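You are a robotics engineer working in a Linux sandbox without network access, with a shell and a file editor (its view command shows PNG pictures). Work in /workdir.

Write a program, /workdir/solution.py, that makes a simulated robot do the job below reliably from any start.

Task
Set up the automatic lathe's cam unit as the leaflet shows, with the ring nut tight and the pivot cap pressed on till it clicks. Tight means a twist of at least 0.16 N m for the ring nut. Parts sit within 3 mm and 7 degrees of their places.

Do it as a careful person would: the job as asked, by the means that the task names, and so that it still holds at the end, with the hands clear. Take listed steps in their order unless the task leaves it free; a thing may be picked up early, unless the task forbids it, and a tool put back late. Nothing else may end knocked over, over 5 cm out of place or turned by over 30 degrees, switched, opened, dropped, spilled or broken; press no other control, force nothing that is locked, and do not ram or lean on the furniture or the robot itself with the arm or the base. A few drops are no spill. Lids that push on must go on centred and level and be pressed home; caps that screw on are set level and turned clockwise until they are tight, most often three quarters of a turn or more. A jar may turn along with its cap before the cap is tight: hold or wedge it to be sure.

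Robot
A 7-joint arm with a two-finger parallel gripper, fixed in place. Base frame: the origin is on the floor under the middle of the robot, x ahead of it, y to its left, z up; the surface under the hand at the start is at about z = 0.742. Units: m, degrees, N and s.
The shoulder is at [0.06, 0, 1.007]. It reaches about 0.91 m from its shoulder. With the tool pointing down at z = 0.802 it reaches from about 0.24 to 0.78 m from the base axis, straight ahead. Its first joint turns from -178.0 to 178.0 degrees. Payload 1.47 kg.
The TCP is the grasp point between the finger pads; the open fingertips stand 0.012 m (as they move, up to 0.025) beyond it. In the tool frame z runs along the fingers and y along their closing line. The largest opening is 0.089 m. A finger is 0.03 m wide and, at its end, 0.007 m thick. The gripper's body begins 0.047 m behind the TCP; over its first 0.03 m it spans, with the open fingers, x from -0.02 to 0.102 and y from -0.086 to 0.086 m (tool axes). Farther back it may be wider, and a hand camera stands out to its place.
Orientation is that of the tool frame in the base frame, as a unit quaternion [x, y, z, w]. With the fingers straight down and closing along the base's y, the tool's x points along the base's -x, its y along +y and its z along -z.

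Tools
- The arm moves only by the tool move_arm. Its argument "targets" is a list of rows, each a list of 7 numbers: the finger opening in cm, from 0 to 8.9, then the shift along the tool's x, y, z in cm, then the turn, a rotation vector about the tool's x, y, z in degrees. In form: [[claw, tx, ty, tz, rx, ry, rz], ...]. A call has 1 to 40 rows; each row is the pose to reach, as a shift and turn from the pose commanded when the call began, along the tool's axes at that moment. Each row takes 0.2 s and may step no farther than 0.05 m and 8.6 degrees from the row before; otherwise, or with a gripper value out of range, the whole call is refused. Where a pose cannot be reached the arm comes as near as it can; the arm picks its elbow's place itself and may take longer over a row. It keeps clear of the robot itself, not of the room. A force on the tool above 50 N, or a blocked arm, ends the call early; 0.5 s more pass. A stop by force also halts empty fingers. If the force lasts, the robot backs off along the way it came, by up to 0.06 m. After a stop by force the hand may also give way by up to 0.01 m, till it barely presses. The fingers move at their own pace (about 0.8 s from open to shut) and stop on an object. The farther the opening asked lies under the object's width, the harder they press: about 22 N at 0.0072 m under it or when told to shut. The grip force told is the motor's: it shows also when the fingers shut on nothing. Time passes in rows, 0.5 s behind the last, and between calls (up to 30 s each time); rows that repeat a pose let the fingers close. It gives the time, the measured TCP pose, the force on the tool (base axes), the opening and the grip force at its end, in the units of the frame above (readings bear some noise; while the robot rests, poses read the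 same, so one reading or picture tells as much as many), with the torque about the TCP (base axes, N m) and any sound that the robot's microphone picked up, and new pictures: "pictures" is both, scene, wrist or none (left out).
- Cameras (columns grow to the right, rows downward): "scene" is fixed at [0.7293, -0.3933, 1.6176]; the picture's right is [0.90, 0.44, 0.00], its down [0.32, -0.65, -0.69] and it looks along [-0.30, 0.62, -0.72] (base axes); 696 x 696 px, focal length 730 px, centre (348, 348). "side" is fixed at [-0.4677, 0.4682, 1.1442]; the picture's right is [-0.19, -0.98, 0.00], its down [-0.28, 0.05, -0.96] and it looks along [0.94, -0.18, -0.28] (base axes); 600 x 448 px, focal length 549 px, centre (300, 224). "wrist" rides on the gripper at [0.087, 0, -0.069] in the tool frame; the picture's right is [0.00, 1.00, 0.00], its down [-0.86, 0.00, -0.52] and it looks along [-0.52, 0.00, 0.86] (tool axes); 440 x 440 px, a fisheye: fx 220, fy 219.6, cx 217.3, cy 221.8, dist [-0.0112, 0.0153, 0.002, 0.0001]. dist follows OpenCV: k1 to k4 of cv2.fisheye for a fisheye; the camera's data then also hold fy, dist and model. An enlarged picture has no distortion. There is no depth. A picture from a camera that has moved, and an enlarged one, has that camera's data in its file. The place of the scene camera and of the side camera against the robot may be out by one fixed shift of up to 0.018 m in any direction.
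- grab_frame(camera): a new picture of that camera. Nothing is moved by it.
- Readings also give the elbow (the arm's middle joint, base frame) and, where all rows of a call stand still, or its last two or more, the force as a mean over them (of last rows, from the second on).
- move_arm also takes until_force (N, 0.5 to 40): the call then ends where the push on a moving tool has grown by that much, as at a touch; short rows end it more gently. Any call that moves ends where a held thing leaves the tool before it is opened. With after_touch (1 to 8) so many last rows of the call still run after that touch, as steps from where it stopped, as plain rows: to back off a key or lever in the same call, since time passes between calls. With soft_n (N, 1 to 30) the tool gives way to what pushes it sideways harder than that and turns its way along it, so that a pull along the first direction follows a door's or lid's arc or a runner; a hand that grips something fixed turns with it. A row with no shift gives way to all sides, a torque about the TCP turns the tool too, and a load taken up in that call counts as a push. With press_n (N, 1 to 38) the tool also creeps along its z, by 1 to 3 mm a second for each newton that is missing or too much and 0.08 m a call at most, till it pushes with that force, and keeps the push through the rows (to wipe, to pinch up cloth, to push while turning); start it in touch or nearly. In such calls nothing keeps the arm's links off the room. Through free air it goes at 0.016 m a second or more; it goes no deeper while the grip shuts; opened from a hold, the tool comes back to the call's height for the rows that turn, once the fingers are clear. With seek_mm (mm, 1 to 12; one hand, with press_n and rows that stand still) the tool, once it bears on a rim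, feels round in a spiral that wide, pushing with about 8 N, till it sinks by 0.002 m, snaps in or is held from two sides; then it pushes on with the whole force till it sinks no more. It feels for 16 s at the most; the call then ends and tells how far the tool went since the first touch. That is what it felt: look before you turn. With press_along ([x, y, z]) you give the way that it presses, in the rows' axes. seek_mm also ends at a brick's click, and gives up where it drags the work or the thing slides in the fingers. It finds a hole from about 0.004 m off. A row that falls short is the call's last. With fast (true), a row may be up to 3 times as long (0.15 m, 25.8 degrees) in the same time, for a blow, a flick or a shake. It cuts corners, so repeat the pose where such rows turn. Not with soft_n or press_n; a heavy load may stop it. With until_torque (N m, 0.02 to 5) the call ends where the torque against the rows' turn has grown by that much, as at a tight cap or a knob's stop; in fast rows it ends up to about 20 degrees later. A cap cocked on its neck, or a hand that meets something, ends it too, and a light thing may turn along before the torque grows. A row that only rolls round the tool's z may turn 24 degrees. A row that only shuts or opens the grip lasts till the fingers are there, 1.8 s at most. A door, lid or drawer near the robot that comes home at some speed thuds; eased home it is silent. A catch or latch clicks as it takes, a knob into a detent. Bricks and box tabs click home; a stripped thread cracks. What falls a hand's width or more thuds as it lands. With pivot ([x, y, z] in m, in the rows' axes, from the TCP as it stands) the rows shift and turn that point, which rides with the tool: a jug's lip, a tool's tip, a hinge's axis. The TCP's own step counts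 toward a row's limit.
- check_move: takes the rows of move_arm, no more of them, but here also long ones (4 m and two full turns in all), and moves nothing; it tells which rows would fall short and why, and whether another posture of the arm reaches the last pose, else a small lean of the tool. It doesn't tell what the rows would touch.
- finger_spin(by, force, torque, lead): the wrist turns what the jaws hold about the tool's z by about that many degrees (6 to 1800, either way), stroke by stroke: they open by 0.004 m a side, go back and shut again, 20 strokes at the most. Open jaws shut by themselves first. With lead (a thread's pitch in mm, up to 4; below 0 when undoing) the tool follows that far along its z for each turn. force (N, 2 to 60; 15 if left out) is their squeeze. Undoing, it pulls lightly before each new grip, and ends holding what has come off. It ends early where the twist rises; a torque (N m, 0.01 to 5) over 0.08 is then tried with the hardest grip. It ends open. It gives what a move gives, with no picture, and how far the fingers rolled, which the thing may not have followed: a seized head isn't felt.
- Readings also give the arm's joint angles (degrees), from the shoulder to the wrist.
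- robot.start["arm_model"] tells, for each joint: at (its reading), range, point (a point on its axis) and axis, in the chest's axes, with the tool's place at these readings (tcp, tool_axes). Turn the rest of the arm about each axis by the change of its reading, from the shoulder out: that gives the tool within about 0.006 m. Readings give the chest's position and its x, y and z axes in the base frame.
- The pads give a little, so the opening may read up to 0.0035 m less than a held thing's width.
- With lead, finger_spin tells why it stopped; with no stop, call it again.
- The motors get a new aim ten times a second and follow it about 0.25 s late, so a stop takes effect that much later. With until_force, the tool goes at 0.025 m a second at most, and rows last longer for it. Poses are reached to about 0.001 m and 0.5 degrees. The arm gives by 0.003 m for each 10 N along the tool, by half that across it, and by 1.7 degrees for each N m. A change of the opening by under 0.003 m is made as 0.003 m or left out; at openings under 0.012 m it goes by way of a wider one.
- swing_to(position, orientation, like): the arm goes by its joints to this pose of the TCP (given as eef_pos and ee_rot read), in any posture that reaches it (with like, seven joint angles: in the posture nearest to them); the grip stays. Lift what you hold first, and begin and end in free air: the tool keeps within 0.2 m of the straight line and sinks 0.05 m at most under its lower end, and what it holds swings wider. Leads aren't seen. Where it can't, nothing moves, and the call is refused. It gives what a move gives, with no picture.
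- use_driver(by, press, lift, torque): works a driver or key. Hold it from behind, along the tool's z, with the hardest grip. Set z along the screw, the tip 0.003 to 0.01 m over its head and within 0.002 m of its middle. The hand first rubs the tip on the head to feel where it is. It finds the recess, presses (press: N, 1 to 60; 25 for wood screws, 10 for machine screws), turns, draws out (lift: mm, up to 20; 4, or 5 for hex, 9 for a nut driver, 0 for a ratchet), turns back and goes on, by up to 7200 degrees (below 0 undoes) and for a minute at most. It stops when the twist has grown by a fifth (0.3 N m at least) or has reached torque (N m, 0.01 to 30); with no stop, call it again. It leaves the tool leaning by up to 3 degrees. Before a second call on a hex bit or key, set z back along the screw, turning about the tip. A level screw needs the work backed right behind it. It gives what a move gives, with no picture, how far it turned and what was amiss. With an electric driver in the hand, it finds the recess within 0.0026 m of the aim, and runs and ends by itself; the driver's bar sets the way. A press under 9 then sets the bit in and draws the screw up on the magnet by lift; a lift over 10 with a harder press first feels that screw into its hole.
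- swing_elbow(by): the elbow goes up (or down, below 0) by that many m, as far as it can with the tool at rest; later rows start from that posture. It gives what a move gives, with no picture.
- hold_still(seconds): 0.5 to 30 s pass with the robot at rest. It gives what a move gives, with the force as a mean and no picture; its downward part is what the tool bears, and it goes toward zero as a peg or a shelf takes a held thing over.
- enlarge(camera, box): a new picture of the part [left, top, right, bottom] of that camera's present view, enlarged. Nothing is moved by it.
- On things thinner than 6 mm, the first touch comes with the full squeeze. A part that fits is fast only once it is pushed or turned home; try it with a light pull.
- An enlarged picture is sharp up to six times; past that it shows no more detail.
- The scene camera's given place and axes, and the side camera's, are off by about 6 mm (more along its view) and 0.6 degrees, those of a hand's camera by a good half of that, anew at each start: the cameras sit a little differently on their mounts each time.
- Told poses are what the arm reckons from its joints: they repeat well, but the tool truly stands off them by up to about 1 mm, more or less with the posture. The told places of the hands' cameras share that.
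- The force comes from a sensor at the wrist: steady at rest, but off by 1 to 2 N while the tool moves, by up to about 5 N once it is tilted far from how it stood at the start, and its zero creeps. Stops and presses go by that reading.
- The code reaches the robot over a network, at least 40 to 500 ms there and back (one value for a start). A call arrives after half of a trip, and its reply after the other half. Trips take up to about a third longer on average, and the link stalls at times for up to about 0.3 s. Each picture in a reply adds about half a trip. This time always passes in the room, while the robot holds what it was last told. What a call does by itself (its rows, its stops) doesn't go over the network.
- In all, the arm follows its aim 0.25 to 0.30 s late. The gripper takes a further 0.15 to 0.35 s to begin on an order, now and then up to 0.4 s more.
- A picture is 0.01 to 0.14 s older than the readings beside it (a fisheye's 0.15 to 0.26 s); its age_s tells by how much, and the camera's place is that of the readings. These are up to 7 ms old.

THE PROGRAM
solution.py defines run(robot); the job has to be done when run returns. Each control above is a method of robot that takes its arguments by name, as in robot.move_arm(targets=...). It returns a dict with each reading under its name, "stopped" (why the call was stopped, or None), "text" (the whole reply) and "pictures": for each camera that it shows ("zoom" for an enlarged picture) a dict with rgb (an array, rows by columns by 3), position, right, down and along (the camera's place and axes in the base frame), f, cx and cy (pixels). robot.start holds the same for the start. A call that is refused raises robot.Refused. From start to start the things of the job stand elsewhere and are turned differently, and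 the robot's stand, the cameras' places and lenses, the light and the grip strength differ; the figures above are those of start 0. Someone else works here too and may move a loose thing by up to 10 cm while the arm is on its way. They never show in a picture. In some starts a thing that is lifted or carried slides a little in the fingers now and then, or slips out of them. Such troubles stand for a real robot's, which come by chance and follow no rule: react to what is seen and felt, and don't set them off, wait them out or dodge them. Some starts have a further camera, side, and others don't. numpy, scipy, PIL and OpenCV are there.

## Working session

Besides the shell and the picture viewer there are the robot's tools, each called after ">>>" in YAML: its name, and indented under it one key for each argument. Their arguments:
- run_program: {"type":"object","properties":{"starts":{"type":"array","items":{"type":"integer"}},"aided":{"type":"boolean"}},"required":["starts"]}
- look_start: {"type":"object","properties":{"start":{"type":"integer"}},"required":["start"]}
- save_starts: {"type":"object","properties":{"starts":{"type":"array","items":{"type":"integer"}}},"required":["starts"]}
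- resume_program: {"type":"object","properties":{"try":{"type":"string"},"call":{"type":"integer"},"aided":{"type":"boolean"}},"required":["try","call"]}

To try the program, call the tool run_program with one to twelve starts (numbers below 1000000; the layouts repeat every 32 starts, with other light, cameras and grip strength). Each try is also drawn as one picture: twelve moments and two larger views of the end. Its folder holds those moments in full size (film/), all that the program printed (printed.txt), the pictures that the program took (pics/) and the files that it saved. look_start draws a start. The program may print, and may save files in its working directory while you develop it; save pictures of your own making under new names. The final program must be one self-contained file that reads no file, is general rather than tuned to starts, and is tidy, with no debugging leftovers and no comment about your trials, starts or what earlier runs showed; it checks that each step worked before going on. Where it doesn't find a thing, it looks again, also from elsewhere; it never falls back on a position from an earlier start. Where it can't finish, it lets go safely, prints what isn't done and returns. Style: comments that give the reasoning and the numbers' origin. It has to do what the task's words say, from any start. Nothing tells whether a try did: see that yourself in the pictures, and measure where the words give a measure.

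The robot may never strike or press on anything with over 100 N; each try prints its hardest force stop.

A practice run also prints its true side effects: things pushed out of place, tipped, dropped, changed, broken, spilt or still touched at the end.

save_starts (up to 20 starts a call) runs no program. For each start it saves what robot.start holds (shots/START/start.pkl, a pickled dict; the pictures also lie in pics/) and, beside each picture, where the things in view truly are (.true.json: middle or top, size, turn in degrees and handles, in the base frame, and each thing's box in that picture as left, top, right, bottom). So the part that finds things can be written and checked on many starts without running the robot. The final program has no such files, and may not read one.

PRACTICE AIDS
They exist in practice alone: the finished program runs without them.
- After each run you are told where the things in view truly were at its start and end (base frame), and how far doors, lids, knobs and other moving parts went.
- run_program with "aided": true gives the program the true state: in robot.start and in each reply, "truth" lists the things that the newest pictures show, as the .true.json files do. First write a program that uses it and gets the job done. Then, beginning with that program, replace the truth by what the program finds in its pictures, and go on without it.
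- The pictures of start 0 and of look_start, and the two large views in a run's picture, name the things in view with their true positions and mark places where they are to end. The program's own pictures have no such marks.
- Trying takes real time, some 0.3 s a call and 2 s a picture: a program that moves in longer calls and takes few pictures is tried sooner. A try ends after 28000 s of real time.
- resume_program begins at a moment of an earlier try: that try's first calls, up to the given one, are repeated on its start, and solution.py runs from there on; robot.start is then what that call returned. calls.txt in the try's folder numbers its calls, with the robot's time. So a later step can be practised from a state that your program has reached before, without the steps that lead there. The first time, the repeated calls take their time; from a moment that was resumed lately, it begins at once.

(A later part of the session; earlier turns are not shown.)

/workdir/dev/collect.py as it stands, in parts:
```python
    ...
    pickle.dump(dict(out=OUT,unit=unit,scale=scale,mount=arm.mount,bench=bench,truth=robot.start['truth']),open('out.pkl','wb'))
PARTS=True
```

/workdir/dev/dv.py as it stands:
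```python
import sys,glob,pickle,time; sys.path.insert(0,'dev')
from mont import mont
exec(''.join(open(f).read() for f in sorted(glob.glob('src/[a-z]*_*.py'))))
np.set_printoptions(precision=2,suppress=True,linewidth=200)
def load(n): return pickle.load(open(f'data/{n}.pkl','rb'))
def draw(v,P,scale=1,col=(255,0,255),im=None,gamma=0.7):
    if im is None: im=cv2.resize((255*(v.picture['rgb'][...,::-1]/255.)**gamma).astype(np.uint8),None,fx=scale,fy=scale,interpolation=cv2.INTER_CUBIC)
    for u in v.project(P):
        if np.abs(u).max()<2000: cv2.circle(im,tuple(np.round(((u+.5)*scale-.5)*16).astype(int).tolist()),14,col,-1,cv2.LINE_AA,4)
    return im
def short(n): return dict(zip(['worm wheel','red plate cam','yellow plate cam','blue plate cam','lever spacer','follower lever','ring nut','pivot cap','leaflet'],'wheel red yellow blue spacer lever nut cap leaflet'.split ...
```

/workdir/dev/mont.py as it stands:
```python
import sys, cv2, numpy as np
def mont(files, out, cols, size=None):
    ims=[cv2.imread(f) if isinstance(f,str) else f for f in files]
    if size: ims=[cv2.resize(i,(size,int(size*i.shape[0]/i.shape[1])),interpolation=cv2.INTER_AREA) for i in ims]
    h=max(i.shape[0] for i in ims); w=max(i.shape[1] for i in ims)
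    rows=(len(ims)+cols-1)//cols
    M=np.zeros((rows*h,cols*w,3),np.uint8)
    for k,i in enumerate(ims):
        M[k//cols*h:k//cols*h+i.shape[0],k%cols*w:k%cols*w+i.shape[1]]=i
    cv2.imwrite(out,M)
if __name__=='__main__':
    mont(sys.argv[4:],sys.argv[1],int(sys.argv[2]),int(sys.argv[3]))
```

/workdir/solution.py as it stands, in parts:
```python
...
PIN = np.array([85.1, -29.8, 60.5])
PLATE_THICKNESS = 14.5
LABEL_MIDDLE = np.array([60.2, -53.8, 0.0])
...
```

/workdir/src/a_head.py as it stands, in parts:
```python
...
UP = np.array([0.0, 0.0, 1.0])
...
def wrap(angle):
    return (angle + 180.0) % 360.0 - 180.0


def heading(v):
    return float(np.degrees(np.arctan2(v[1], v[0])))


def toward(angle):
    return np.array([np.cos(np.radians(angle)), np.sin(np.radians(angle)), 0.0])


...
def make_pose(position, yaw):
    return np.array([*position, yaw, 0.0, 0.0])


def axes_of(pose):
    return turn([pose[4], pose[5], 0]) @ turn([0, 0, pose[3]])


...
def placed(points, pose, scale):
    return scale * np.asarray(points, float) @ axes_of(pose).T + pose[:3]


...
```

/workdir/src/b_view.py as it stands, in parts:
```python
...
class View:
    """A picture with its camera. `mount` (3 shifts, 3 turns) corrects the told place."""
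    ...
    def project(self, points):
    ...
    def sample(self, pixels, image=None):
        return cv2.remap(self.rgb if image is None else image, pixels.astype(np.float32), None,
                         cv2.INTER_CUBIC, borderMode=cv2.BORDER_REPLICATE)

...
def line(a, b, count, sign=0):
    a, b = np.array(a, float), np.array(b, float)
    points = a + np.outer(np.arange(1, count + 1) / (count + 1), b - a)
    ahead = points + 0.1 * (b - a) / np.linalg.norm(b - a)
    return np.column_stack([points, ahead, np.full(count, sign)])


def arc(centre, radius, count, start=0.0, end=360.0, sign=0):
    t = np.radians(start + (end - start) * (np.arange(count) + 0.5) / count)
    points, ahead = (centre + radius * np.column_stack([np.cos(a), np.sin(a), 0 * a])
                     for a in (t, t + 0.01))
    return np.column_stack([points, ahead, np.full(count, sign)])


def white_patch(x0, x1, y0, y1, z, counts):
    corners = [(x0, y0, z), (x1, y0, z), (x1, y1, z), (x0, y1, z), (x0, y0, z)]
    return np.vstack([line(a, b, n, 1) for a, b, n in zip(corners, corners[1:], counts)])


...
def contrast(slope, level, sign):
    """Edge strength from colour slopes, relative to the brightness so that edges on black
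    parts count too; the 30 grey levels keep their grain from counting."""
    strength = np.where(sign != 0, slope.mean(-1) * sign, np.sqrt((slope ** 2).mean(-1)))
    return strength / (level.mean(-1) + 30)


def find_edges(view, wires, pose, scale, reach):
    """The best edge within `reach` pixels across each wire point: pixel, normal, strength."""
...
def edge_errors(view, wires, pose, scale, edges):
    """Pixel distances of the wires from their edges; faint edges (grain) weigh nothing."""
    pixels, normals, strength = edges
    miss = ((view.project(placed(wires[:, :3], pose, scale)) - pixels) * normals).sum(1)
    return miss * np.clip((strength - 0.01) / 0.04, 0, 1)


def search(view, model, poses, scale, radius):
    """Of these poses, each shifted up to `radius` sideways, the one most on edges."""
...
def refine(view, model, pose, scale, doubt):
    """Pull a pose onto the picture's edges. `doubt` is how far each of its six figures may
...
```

View /workdir/view/a.png

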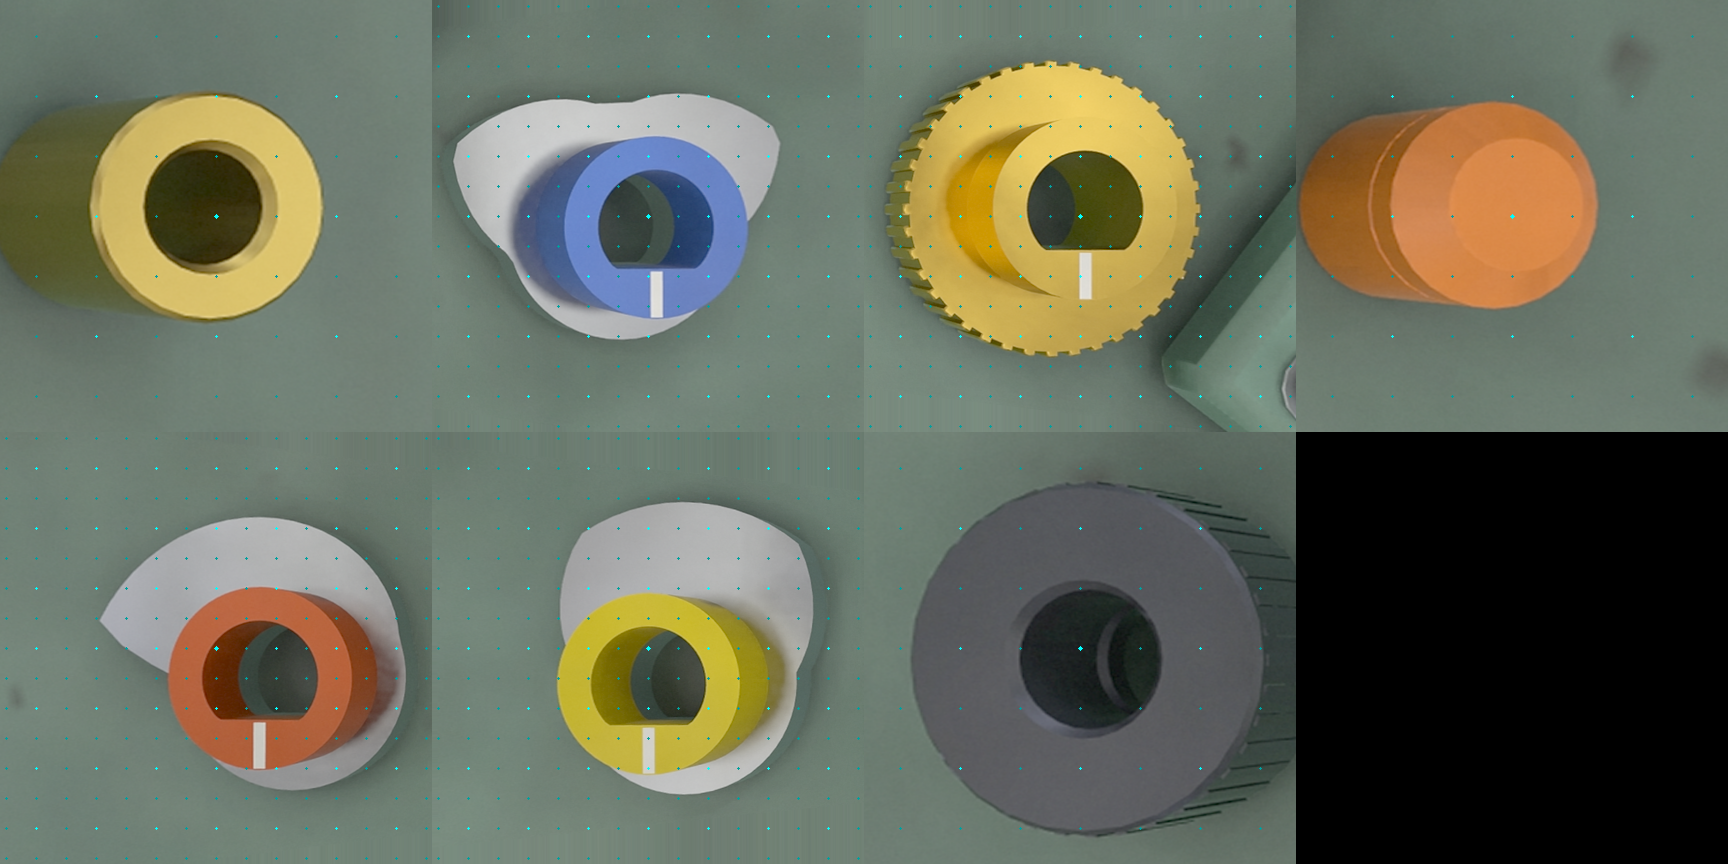

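View /workdir/view/b.png

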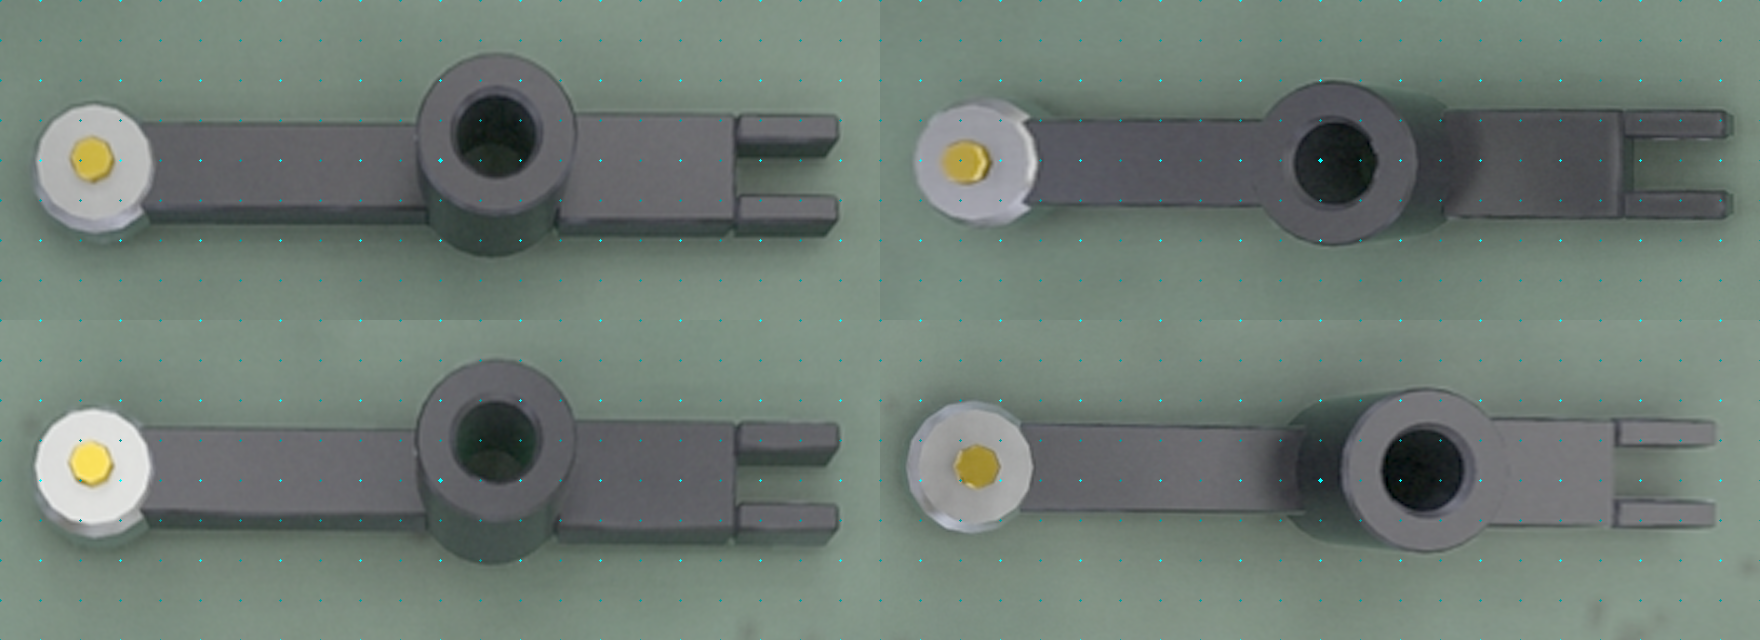

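```bash
cd /workdir; cat > src/c2_parts.py <<'EOF'
# ---------------------------------------------------------------- the parts

# A part's frame has its origin under its bore; seated, its axes are those of the unit.

def drum(eye, radius, low, high, count=24):
    """The outline of an upright cylinder seen from `eye`: far rim, near foot and flanks."""
    near = heading(eye)
    spread = np.degrees(np.arccos(radius / max(np.hypot(*eye[:2]), radius + 0.1)))
    wires = [arc([0, 0, high], radius, count, near + spread, near + 360 - spread)]
    if spread > 30:
        wires.append(arc([0, 0, low], radius, count, near - spread, near + spread))
        for flank in (radius * toward(near - spread), radius * toward(near + spread)):
            wires.append(line(flank + low * UP, flank + high * UP, count // 5))
    return np.vstack(wires)


def hub_wires(top):
    """The top face of a keyed hub: rim, D-shaped bore, and the white mark on the flat."""
    return np.vstack([arc([0, 0, top], 15.1, 48), arc([0, 0, top], 9.6, 36, -42, 222),
                      line((-6.2, -6.9, top), (6.2, -6.9, top), 12),
                      white_patch(-1.0, 1.0, -15.0, -7.4, top, (0, 10, 0, 10))])


def wheel_wires(eye):
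    return hub_wires(16.6)


def cam_wires(eye):
    return hub_wires(15.0)


def nut_wires(eye):
    return np.vstack([drum(eye, 14.8, 0.6, 14.3), arc([0, 0, 14.3], 5.9, 20, sign=-1)])


def spacer_wires(eye):
    return np.vstack([drum(eye, 9.65, 0.6, 15.9), arc([0, 0, 15.9], 4.85, 20, sign=-1)])


def cap_wires(eye):
    return np.vstack([drum(eye, 8.75, 0.3, 14.5), arc([0, 0, 17.5], 5.5, 12)])


def lever_wires(eye):
    """Hub, roller with its rivet, and the long edges of arm and fork."""
    near = heading(eye)
    flat = [arc([-50, 0, 7.0], 7.3, 16, sign=1), arc([-50, 0, 7.5], 2.7, 8)]
    # Each edge: from x, to x, at y, the side (in y) on which the lever ends, points.
    for x0, x1, y, outward, count in ((-42, -10, 5.25, 1, 12), (9, 43, 6.6, 1, 14),
                                      (31, 43, 3.3, -1, 5)):
        for side in (1, -1):
            # Where the flank is in view, the outline is its lower edge.
            z = 0.3 if (eye[1] - side * y) * side * outward > 0 else 5.7
            flat.append(line((x0, side * y, z), (x1, side * y, z), count))
    flat = np.vstack(flat)
    # Leave out what lies behind the hub.
    sight = (eye - flat[:, :3]) / (eye[2] - flat[:, 2:3])
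    miss = [np.hypot(*(flat[:, :2] + sight[:, :2] * (z - flat[:, 2:3])).T) for z in (8, 15)]
    return np.vstack([flat[np.min(miss, axis=0) > 11], arc([0, 0, 14.3], 4.85, 16, sign=-1),
                      arc([0, 0, 14.3], 9.65, 20, near + 70, near + 290)])


@dataclass(frozen=True)
class Part:
    name: str
    wires: object       # the wire model as seen from an eye in the part's frame
    height: float
    width: float        # across the round hub, where it is held
    hold: float         # the fingertips' height over its foot: clear of disc or bench
    span: float         # the radius that all of it lies within
    keyed: bool = False

    def model(self, scale):
        """The wire model as search() and refine() want it."""
        return lambda view, pose: self.wires((view.eye - pose[:3]) @ axes_of(pose) / scale)


WHEEL = Part("worm wheel", wheel_wires, 16.6, 30.2, 9.5, 25.3, keyed=True)
RED = Part("red cam", cam_wires, 15.0, 30.2, 7.0, 35.0, keyed=True)
YELLOW = Part("yellow cam", cam_wires, 15.0, 30.2, 7.0, 33.0, keyed=True)
BLUE = Part("blue cam", cam_wires, 15.0, 30.2, 7.0, 33.0, keyed=True)
NUT = Part("ring nut", nut_wires, 15.0, 29.6, 4.0, 15.0)
SPACER = Part("lever spacer", spacer_wires, 16.6, 19.3, 6.0, 10.0)
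LEVER = Part("follower lever", lever_wires, 15.0, 19.3, 3.5, 58.0)
CAP = Part("pivot cap", cap_wires, 17.5, 17.5, 3.5, 9.0)


def turn_by_mark(view, part, pose, scale):
    """The pose turned so that its mark lies on the whitest spoke of the hub's top."""
    angles = np.arange(0, 360, 2)
    spokes = np.array([[r * toward(a) + part.height * UP for r in (10.5, 11.5, 12.5, 13.5)]
                       for a in angles])
    pale = view.sample(view.project(placed(spokes, pose, scale))).min(axis=2).mean(axis=1)
    mark = angles[np.argmax(gaussian_filter1d(pale, 1.5, mode="wrap"))]
    return pose + [0, 0, 0, mark + 90, 0, 0]


def fit_part(view, part, guess, scale, radius, doubt, turns=(0,)):
    """A part's pose within `radius` of a guess, and the share of its edges that were seen."""
    model = part.model(scale)
    if part.keyed:
        rings = np.vstack([arc(part.height * UP, r, 36) for r in (15.1, 9.6)])
        guess = search(view, lambda *_: rings, [guess], scale, radius)
        guess = turn_by_mark(view, part, guess, scale)
    else:
        guess = search(view, model, [guess + [0, 0, 0, a, 0, 0] for a in turns], scale, radius)
    return refine(view, model, guess, scale, np.array(doubt, float))


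EOF
mv src/c_unit.py src/c1_unit.py
cat > dev/dims.py <<'EOF'
exec(open('dev/dv.py').read())
PART=dict(wheel=WHEEL,red=RED,yellow=YELLOW,blue=BLUE,spacer=SPACER,lever=LEVER,nut=NUT,cap=CAP)
OFFS=dict(red=(7,-4.8,0),yellow=(0,-6.2,0),blue=(0,-2,0),lever=(7.5,0,0))
ims=[]
for c in sys.argv[1:]:
    D=load(c); s=D['scale']; prev=None
    for d in D['out']:
        if d['tag'] not in('hover','near'): continue
        t=d['truth']; v=View(d['pic'],D['mount']); n=short(t['name']); part=PART[n]
        g=make_pose([t['centre'][0]*1000,t['centre'][1]*1000,D['bench']],t['yaw']); g[:3]=placed(OFFS.get(n,(0,0,0)),g,s)
        t0=time.time(); p,sh=fit_part(v,part,g+[2,-2,0,1,0,0],s,8,[3,3,0.3,4,0.2,0.2],(-3,0,3) if n=='lever' else (0,)); t0=time.time()-t0
        p2,_=refine(v,part.model(s),p,s,np.array([3,3,5,4,0.2,0.2]))
        if d['tag']=='near':
            # triangulate
            A=0;b=0
            for vv,pp in (prev[:2],(v,p)):
                top=pp[:3]+UP*12*s; dd=top-vv.eye; dd/=np.linalg.norm(dd); M=np.eye(3)-np.outer(dd,dd); A=A+M; b=b+M@vv.eye
            z=np.linalg.solve(A,b)[2]-12*s-D['bench']
            print(c,f'{n:7s}',(prev[1]-g)[:3],round(wrap(prev[1][3]-g[3]),1),round(prev[2],2),'|',(p-g)[:3],round(wrap(p[3]-g[3]),1),round(sh,2),'freez',round(p2[2]-g[2],2),'triz',round(z,2),'t',round(t0,2))
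            ims.append((n,draw(v,placed(part.model(s)(v,p)[:,:3],p,s))))
        prev=(v,p,sh)
pickle.dump(ims,open('view/ims.pkl','wb'))
EOF
export OMP_NUM_THREADS=1; python3 dev/dims.py c4 c5 c9 | sort -k2,2 -s
```

```text
c4 blue    [-1.2   0.26  0.3 ] 0.3 0.99 | [-0.07  0.62  0.09] 0.6 0.97 freez 0.02 triz -1.27 t 0.03
c5 blue    [ 0.72 -2.53  0.79] 0.3 0.97 | [ 0.09 -0.96  0.67] 0.5 0.99 freez 0.77 triz -1.38 t 0.03
c9 blue    [-0.6   1.33  0.64] 0.3 1.0 | [0.74 0.3  0.09] 0.6 0.97 freez 0.05 triz -1.83 t 0.03
c4 cap     [-0.36  0.82  0.34] 1.6 0.99 | [0.67 0.7  0.16] 1.7 0.93 freez 0.24 triz -1.03 t 0.03
c5 cap     [ 0.97 -1.46  0.73] 1.8 0.97 | [ 0.9  -0.43  0.71] 1.8 0.97 freez 0.91 triz -0.56 t 0.03
c9 cap     [0.63 1.25 0.43] 1.7 0.94 | [ 1.1  -0.14  0.38] 1.5 0.97 freez 0.51 triz -1.42 t 0.02
c4 lever   [-0.03  0.3  -0.05] -1.4 0.49 | [0.72 1.62 0.05] 0.6 0.61 freez 0.06 triz -0.86 t 0.05
c4 lever   [0.48 0.12 0.22] 0.4 0.84 | [1.1  1.05 0.  ] 0.7 0.76 freez 2.23 triz -1.25 t 0.05
c4 lever   [0.51 0.62 0.58] -0.3 0.79 | [ 0.52 -0.28 -0.33] -0.1 0.63 freez -0.92 triz -1.16 t 0.05
c5 lever   [ 0.11 -1.09  0.21] -0.4 0.88 | [ 0.28 -0.4   0.2 ] 0.3 0.81 freez 1.75 triz -0.7 t 0.04
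c5 lever   [ 0.15 -1.06  0.54] -0.7 0.9 | [ 0.07 -1.75 -0.14] -1.2 0.8 freez -0.17 triz -0.75 t 0.04
c5 lever   [-0.25 -0.21  1.12] 0.0 0.83 | [ 0.94 -0.77  0.62] 0.2 0.75 freez 0.83 triz -0.81 t 0.05
c9 lever   [-0.33  0.07  0.05] -1.8 0.49 | [-0.54 -0.51 -0.46] 0.5 0.72 freez -1.84 triz -1.06 t 0.04
c9 lever   [ 0.53  0.61 -0.08] -0.2 0.89 | [-0.04 -0.8  -0.2 ] 0.2 0.72 freez -2.95 triz -2.1 t 0.05
c9 lever   [1.67 0.81 0.5 ] -0.2 0.88 | [-0.    1.35 -0.38] -0.4 0.79 freez -0.36 triz -2.24 t 0.05
c4 nut     [ 0.42  1.49 -0.  ] 1.2 0.82 | [ 0.96  1.06 -0.07] 4.8 0.74 freez -1.04 triz -0.87 t 0.03
c5 nut     [ 0.98 -0.28  0.11] 1.6 0.78 | [ 0.72  0.62 -0.05] 2.3 0.72 freez 0.31 triz -0.67 t 0.03
c9 nut     [0.4  0.48 0.03] 0.8 0.79 | [ 0.56  1.48 -0.07] 3.8 0.91 freez -1.12 triz -1.31 t 0.03
c4 red     [ 0.   -0.22 -0.01] -0.0 0.98 | [ 1.03  0.11 -0.07] 0.1 0.98 freez -0.22 triz -1.34 t 0.03
c5 red     [-0.51  0.83  0.97] -0.4 0.97 | [0.77 0.21 0.91] -0.6 0.99 freez 0.99 triz -0.8 t 0.03
c9 red     [-0.01  0.16  0.4 ] 0.3 0.97 | [-1.49 -0.35  0.12] 0.3 0.97 freez 0.08 triz -1.76 t 0.03
c4 spacer  [0.22 0.72 0.02] 5.1 0.97 | [-0.47  0.75 -0.01] 1.2 0.96 freez 0.16 triz -0.76 t 0.03
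c5 spacer  [ 0.28 -0.62 -0.02] -3.1 0.91 | [ 0.4  -1.22  0.36] 1.9 0.88 freez 1.87 triz -0.53 t 0.03
c9 spacer  [ 0.8   0.29 -0.15] 0.7 0.89 | [ 1.03  1.32 -0.07] 3.6 0.95 freez -0.41 triz -1.44 t 0.03
c4 wheel   [0.4  0.54 0.05] 0.0 0.78 | [-0.06  0.89  0.26] 0.5 0.9 freez 0.2 triz -0.52 t 0.04
c5 wheel   [ 1.42 -1.39  0.77] 0.1 0.78 | [ 1.29 -0.6   0.77] 0.4 0.88 freez 0.82 triz -0.19 t 0.03
c9 wheel   [-0.86  0.19  0.45] 0.4 0.79 | [-0.1   0.69 -0.22] 0.7 0.91 freez -0.35 triz -1.15 t 0.03
c4 yellow  [-0.93  1.83  0.92] -0.2 0.99 | [0.11 1.09 0.46] -0.5 1.0 freez 0.47 triz -0.98 t 0.03
c5 yellow  [ 0.97 -0.44  1.11] 0.1 1.0 | [-0.33 -0.21  0.32] 0.0 1.0 freez 0.34 triz -0.98 t 0.03
c9 yellow  [ 0.97 -0.1   0.49] -0.7 0.97 | [0.58 1.13 0.25] -0.4 0.97 freez 0.25 triz -1.31 t 0.03
```

```bash
cd /workdir; cat > dev/dimba.py <<'EOF'
exec(open('dev/dv.py').read())
import re
PART=dict(wheel=WHEEL,red=RED,yellow=YELLOW,blue=BLUE,spacer=SPACER,lever=LEVER,nut=NUT,cap=CAP)
OFFS=dict(red=(7,-4.8,0),yellow=(0,-6.2,0),blue=(0,-2,0),lever=(7.5,0,0))
def hub(m,eye,top): return np.vstack([arc([0,0,top],m[0],48),arc([0,0,top],m[1],36,-42,222),line((-6.2,m[2],top),(6.2,m[2],top),12),white_patch(-m[3],m[3],-15,-7.4,top+m[4],(0,10,0,10))])
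def lever(m,eye):
    near=heading(eye); flat=[arc([m[0],0,m[1]],m[2],16,sign=1),arc([m[0],0,m[3]],m[4],8)]
    for x0,x1,y,outward,count in ((-42,-10,m[5],1,12),(9,43,m[6],1,14),(31,43,m[7],-1,5)):
        for side in (1,-1):
            z=m[8] if (eye[1]-side*5)*side*outward>0 else m[9]
            flat.append(line((x0,side*y,z),(x1,side*y,z),count))
    return np.vstack(flat+[arc([0,0,m[10]],m[11],16,sign=-1),arc([0,0,14.3],m[12],20,near+70,near+290)])
M=dict(cam=(lambda m,e:hub(m,e,15),[15.1,9.6,-6.9,1,0.1]),wheel=(lambda m,e:hub(m,e,16.6),[15.1,9.6,-6.9,1,0.1]),
 nut=(lambda m,e:np.vstack([drum(e,m[0],m[1],14.3),arc([0,0,m[2]],m[3],20,sign=-1)]),[14.8,.6,14.3,5.9]),
 spacer=(lambda m,e:np.vstack([drum(e,m[0],m[1],15.9),arc([0,0,m[2]],m[3],20,sign=-1)]),[9.65,.6,15.9,4.85]),
 cap=(lambda m,e:np.vstack([drum(e,m[0],0.3,m[1]),arc([0,0,m[2]],m[3],12)]),[8.75,14.5,17.5,5.5]),
 lever=(lever,[-50,7,7.3,7.5,2.7,5.25,6.6,3.3,.3,5.7,14.3,4.85,9.65]))
inst={k:[] for k in M}
for c in sys.argv[1:]:
    D=load(c); s=D['scale']; o=[d for d in D['out'] if d['tag'] in('hover','near')]
    for a,b in zip(o[::2],o[1::2]):
        t=a['truth']; n=short(t['name']); V=[View(d['pic'],D['mount']) for d in(a,b)]
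        g=make_pose([t['centre'][0]*1000,t['centre'][1]*1000,D['bench']-1],t['yaw']); g[:3]=placed(OFFS.get(n,(0,0,0)),g,s)
        F=[fit_part(v,PART[n],g,s,4,[3,3,0.3,4,0.2,0.2],(-1,0,1)) for v in V]
        inst['cam' if n in('red','yellow','blue') else n].append((V,[f[0] for f in F],s,D['bench']))
for k,(fn,m0) in M.items():
    I=inst[k]; m0=np.array(m0,float); x=np.r_[m0,np.concatenate([i[1][1][:4] for i in I])]; nm=len(m0)
    eyes=[[(v.eye-p[:3])@axes_of(p)/s for v,p in zip(V,P)] for V,P,s,_ in I]
    for it,reach in enumerate((4,3,2,2,2)):
        ed=[[find_edges(v,fn(x[:nm],e),make_pose(p[:3],x[nm+4*j+3]) if it==0 else make_pose(x[nm+4*j:nm+4*j+3],x[nm+4*j+3]),s,reach) for v,p,e in zip(V,P,eyes[j])] for j,(V,P,s,_) in enumerate(I)]
        x0=x.copy()
        f=lambda x: np.concatenate([edge_errors(v,fn(x[:nm],e),make_pose(x[nm+4*j:nm+4*j+3],x[nm+4*j+3]),s,E) for j,(V,P,s,_) in enumerate(I) for v,e,E in zip(V,eyes[j],ed[j])]+[(x-x0)*0.5])
        r=least_squares(f,x,loss='cauchy',f_scale=0.7,max_nfev=12); x=r.x
    print(k,x[:nm],'z',x[nm+2::4]-[i[3] for i in I],np.median(np.abs(r.fun)))
EOF
export OMP_NUM_THREADS=1; python3 dev/dimba.py c4 c5 c9; python3 - <<'EOF'
exec(open('/workdir/dev/dv.py').read())
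ims=pickle.load(open('view/ims.pkl','rb')); mont([i for n,i in ims if n=='lever'][::2]+[i for n,i in ims if n=='nut'],'view/a.png',4)
EOF
```

```text
cam [15.34  9.66 -6.89  1.02  0.05] z [-1.41 -1.01 -1.46 -1.42 -0.63 -1.47 -1.74 -1.37 -1.75] 0.27930666101609103
wheel [15.29  9.63 -6.87  1.   -0.02] z [-0.46 -0.3  -1.19] 0.19251753916219347
nut [14.79  0.46 13.97  5.85] z [-0.81 -0.67 -1.18] 0.2635746958729913
spacer [ 9.65  0.15 15.52  4.96] z [-0.81 -0.31 -1.32] 0.465322668337539
cap [ 8.82 14.79 17.51  5.59] z [-1.31 -0.77 -1.5 ] 0.3190055912929088
lever [-49.99   6.19   7.12   7.1    2.74   5.58   6.95   3.25   0.58   5.09  13.96   4.82   9.76] z [-0.46 -1.   -1.16 -0.68 -0.4  -0.6  -2.22 -1.96 -1.9 ] 0.19652705197367404
```

View /workdir/view/a.png

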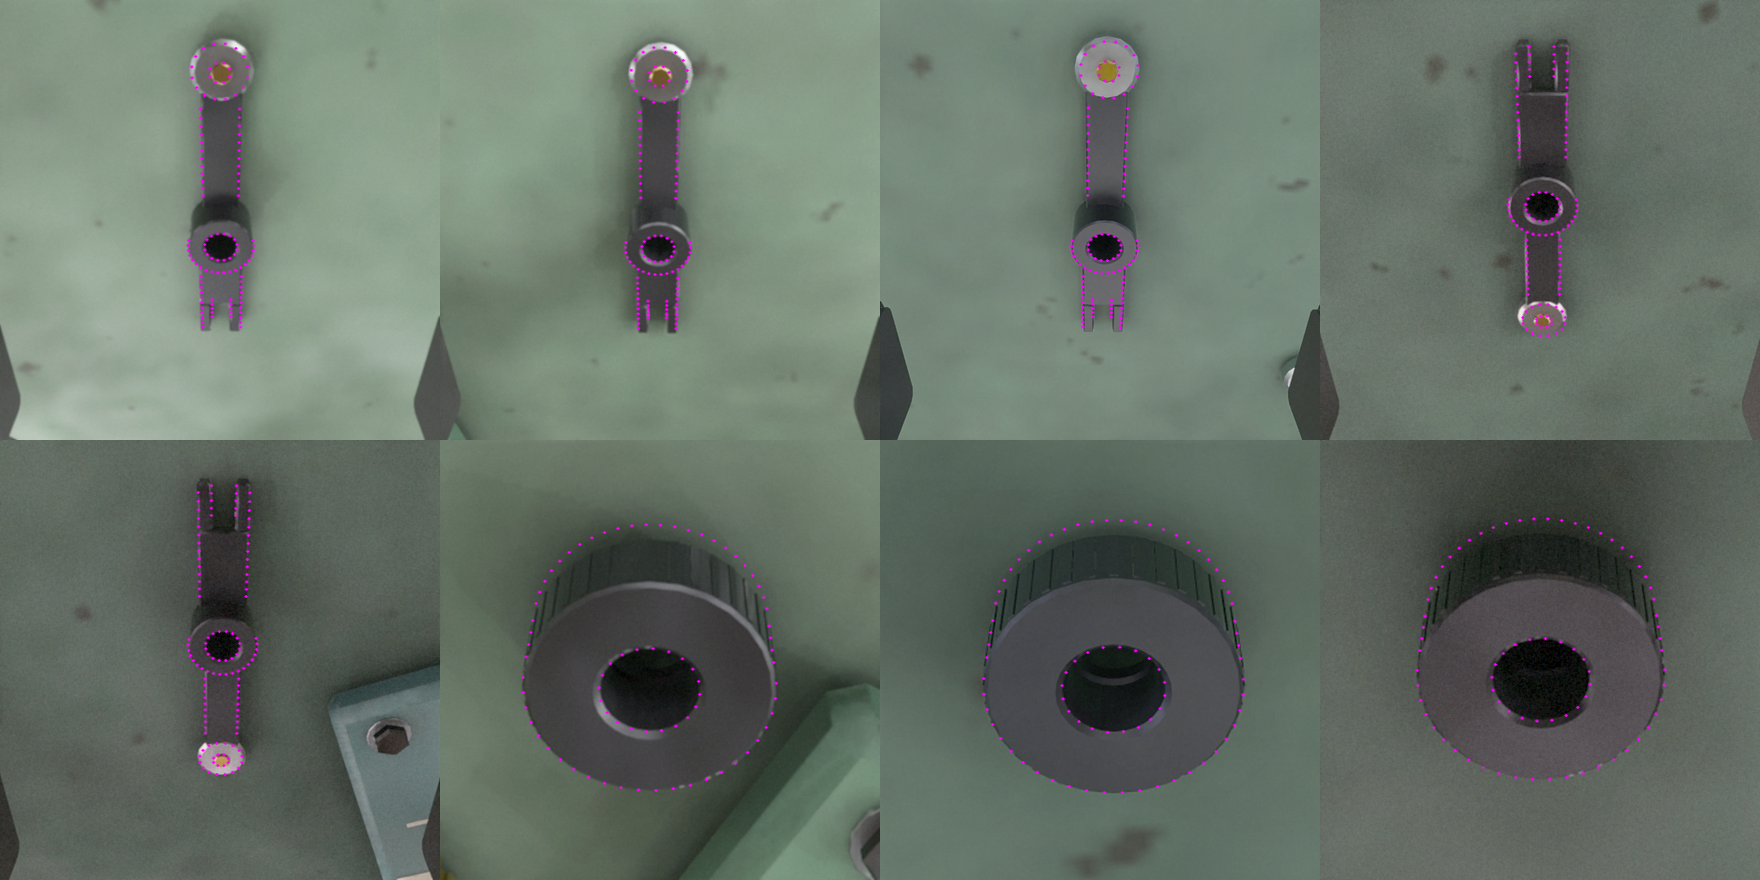

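```bash
cd /workdir; cat > dev/ed.py <<'EOF'
def sub(path,*pairs):
    s=open(path).read()
    for a,b in zip(pairs[::2],pairs[1::2]):
        assert s.count(a)==1,(path,s.count(a),a)
        s=s.replace(a,b)
    open(path,'w').write(s)
EOF
python3 - <<'EOF'
import sys; sys.path.insert(0,'dev')
from ed import sub
sub('src/c1_unit.py','PLATE_THICKNESS = 14.5','PLATE_THICKNESS = 15.3')
sub('src/c2_parts.py','15.1, 48), arc([0, 0, top], 9.6, 36','15.3, 48), arc([0, 0, top], 9.65, 36','(15.1, 9.6)','(15.3, 9.65)',
 'drum(eye, 14.8, 0.6, 14.3), arc([0, 0, 14.3], 5.9,','drum(eye, 14.8, 3.6, 14.2), arc([0, 0, 14.0], 5.85,',
 'drum(eye, 9.65, 0.6, 15.9), arc([0, 0, 15.9], 4.85','drum(eye, 9.7, 0.5, 15.8), arc([0, 0, 15.6], 4.85',
 'drum(eye, 8.75, 0.3, 14.5), arc([0, 0, 17.5], 5.5','drum(eye, 8.8, 0.3, 14.8), arc([0, 0, 17.5], 5.6',
 "flat = [arc([-50, 0, 7.0], 7.3, 16, sign=1), arc([-50, 0, 7.5], 2.7, 8)]",
 """roller = drum(eye - ROLLER, 7.9, 0.8, 5.4, 10) + [*ROLLER, *ROLLER, 0]
    flat = [roller[roller[:, 0] < -45], arc(ROLLER + 7.1 * UP, 2.75, 10)]""",
 "(-42, -10, 5.25, 1, 12), (9, 43, 6.6, 1, 14)","(-42, -10, 5.5, 1, 12), (9, 43, 6.9, 1, 14)","(31, 43, 3.3,","(31, 43, 3.25,",
 "z = 0.3 if (eye[1] - side * y) * side * outward > 0 else 5.7","z = 0.5 if (eye[1] - side * y) * side * outward > 0 else 5.1",
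 "arc([0, 0, 14.3], 4.85, 16","arc([0, 0, 14.0], 4.85, 16","9.65, 20, near","9.75, 20, near",
 "def lever_wires","ROLLER = np.array([-50.0, 0.0, 0.0])\n\n\ndef lever_wires")
sub('src/b_view.py',"""    strength = np.where(sign != 0, slope.mean(-1) * sign, np.sqrt((slope ** 2).mean(-1)))
""","""    grey = slope.mean(-1)
    # Hue weighs threefold: sheen can make a black part as bright as the bench, but not green.
    strength = np.where(sign != 0, grey * sign, np.hypot(grey, 3 * slope.std(-1)))
""")
EOF
python3 - <<'EOF'
exec(open('/workdir/dev/dv.py').read())
ims=[]
for c in ('c4','c5','c9'):
    D=load(c)
    for d in D['out']:
        if d['tag']=='survey': ims.append(d['pic']['rgb'][...,::-1])
mont(ims,'view/a.png',4)
EOF
sed -i 's/^PARTS=True/PARTS=False/' dev/collect.py; cat src/[a-e]*_*.py dev/collect.py > solution.py
```

```text
(no output)
```

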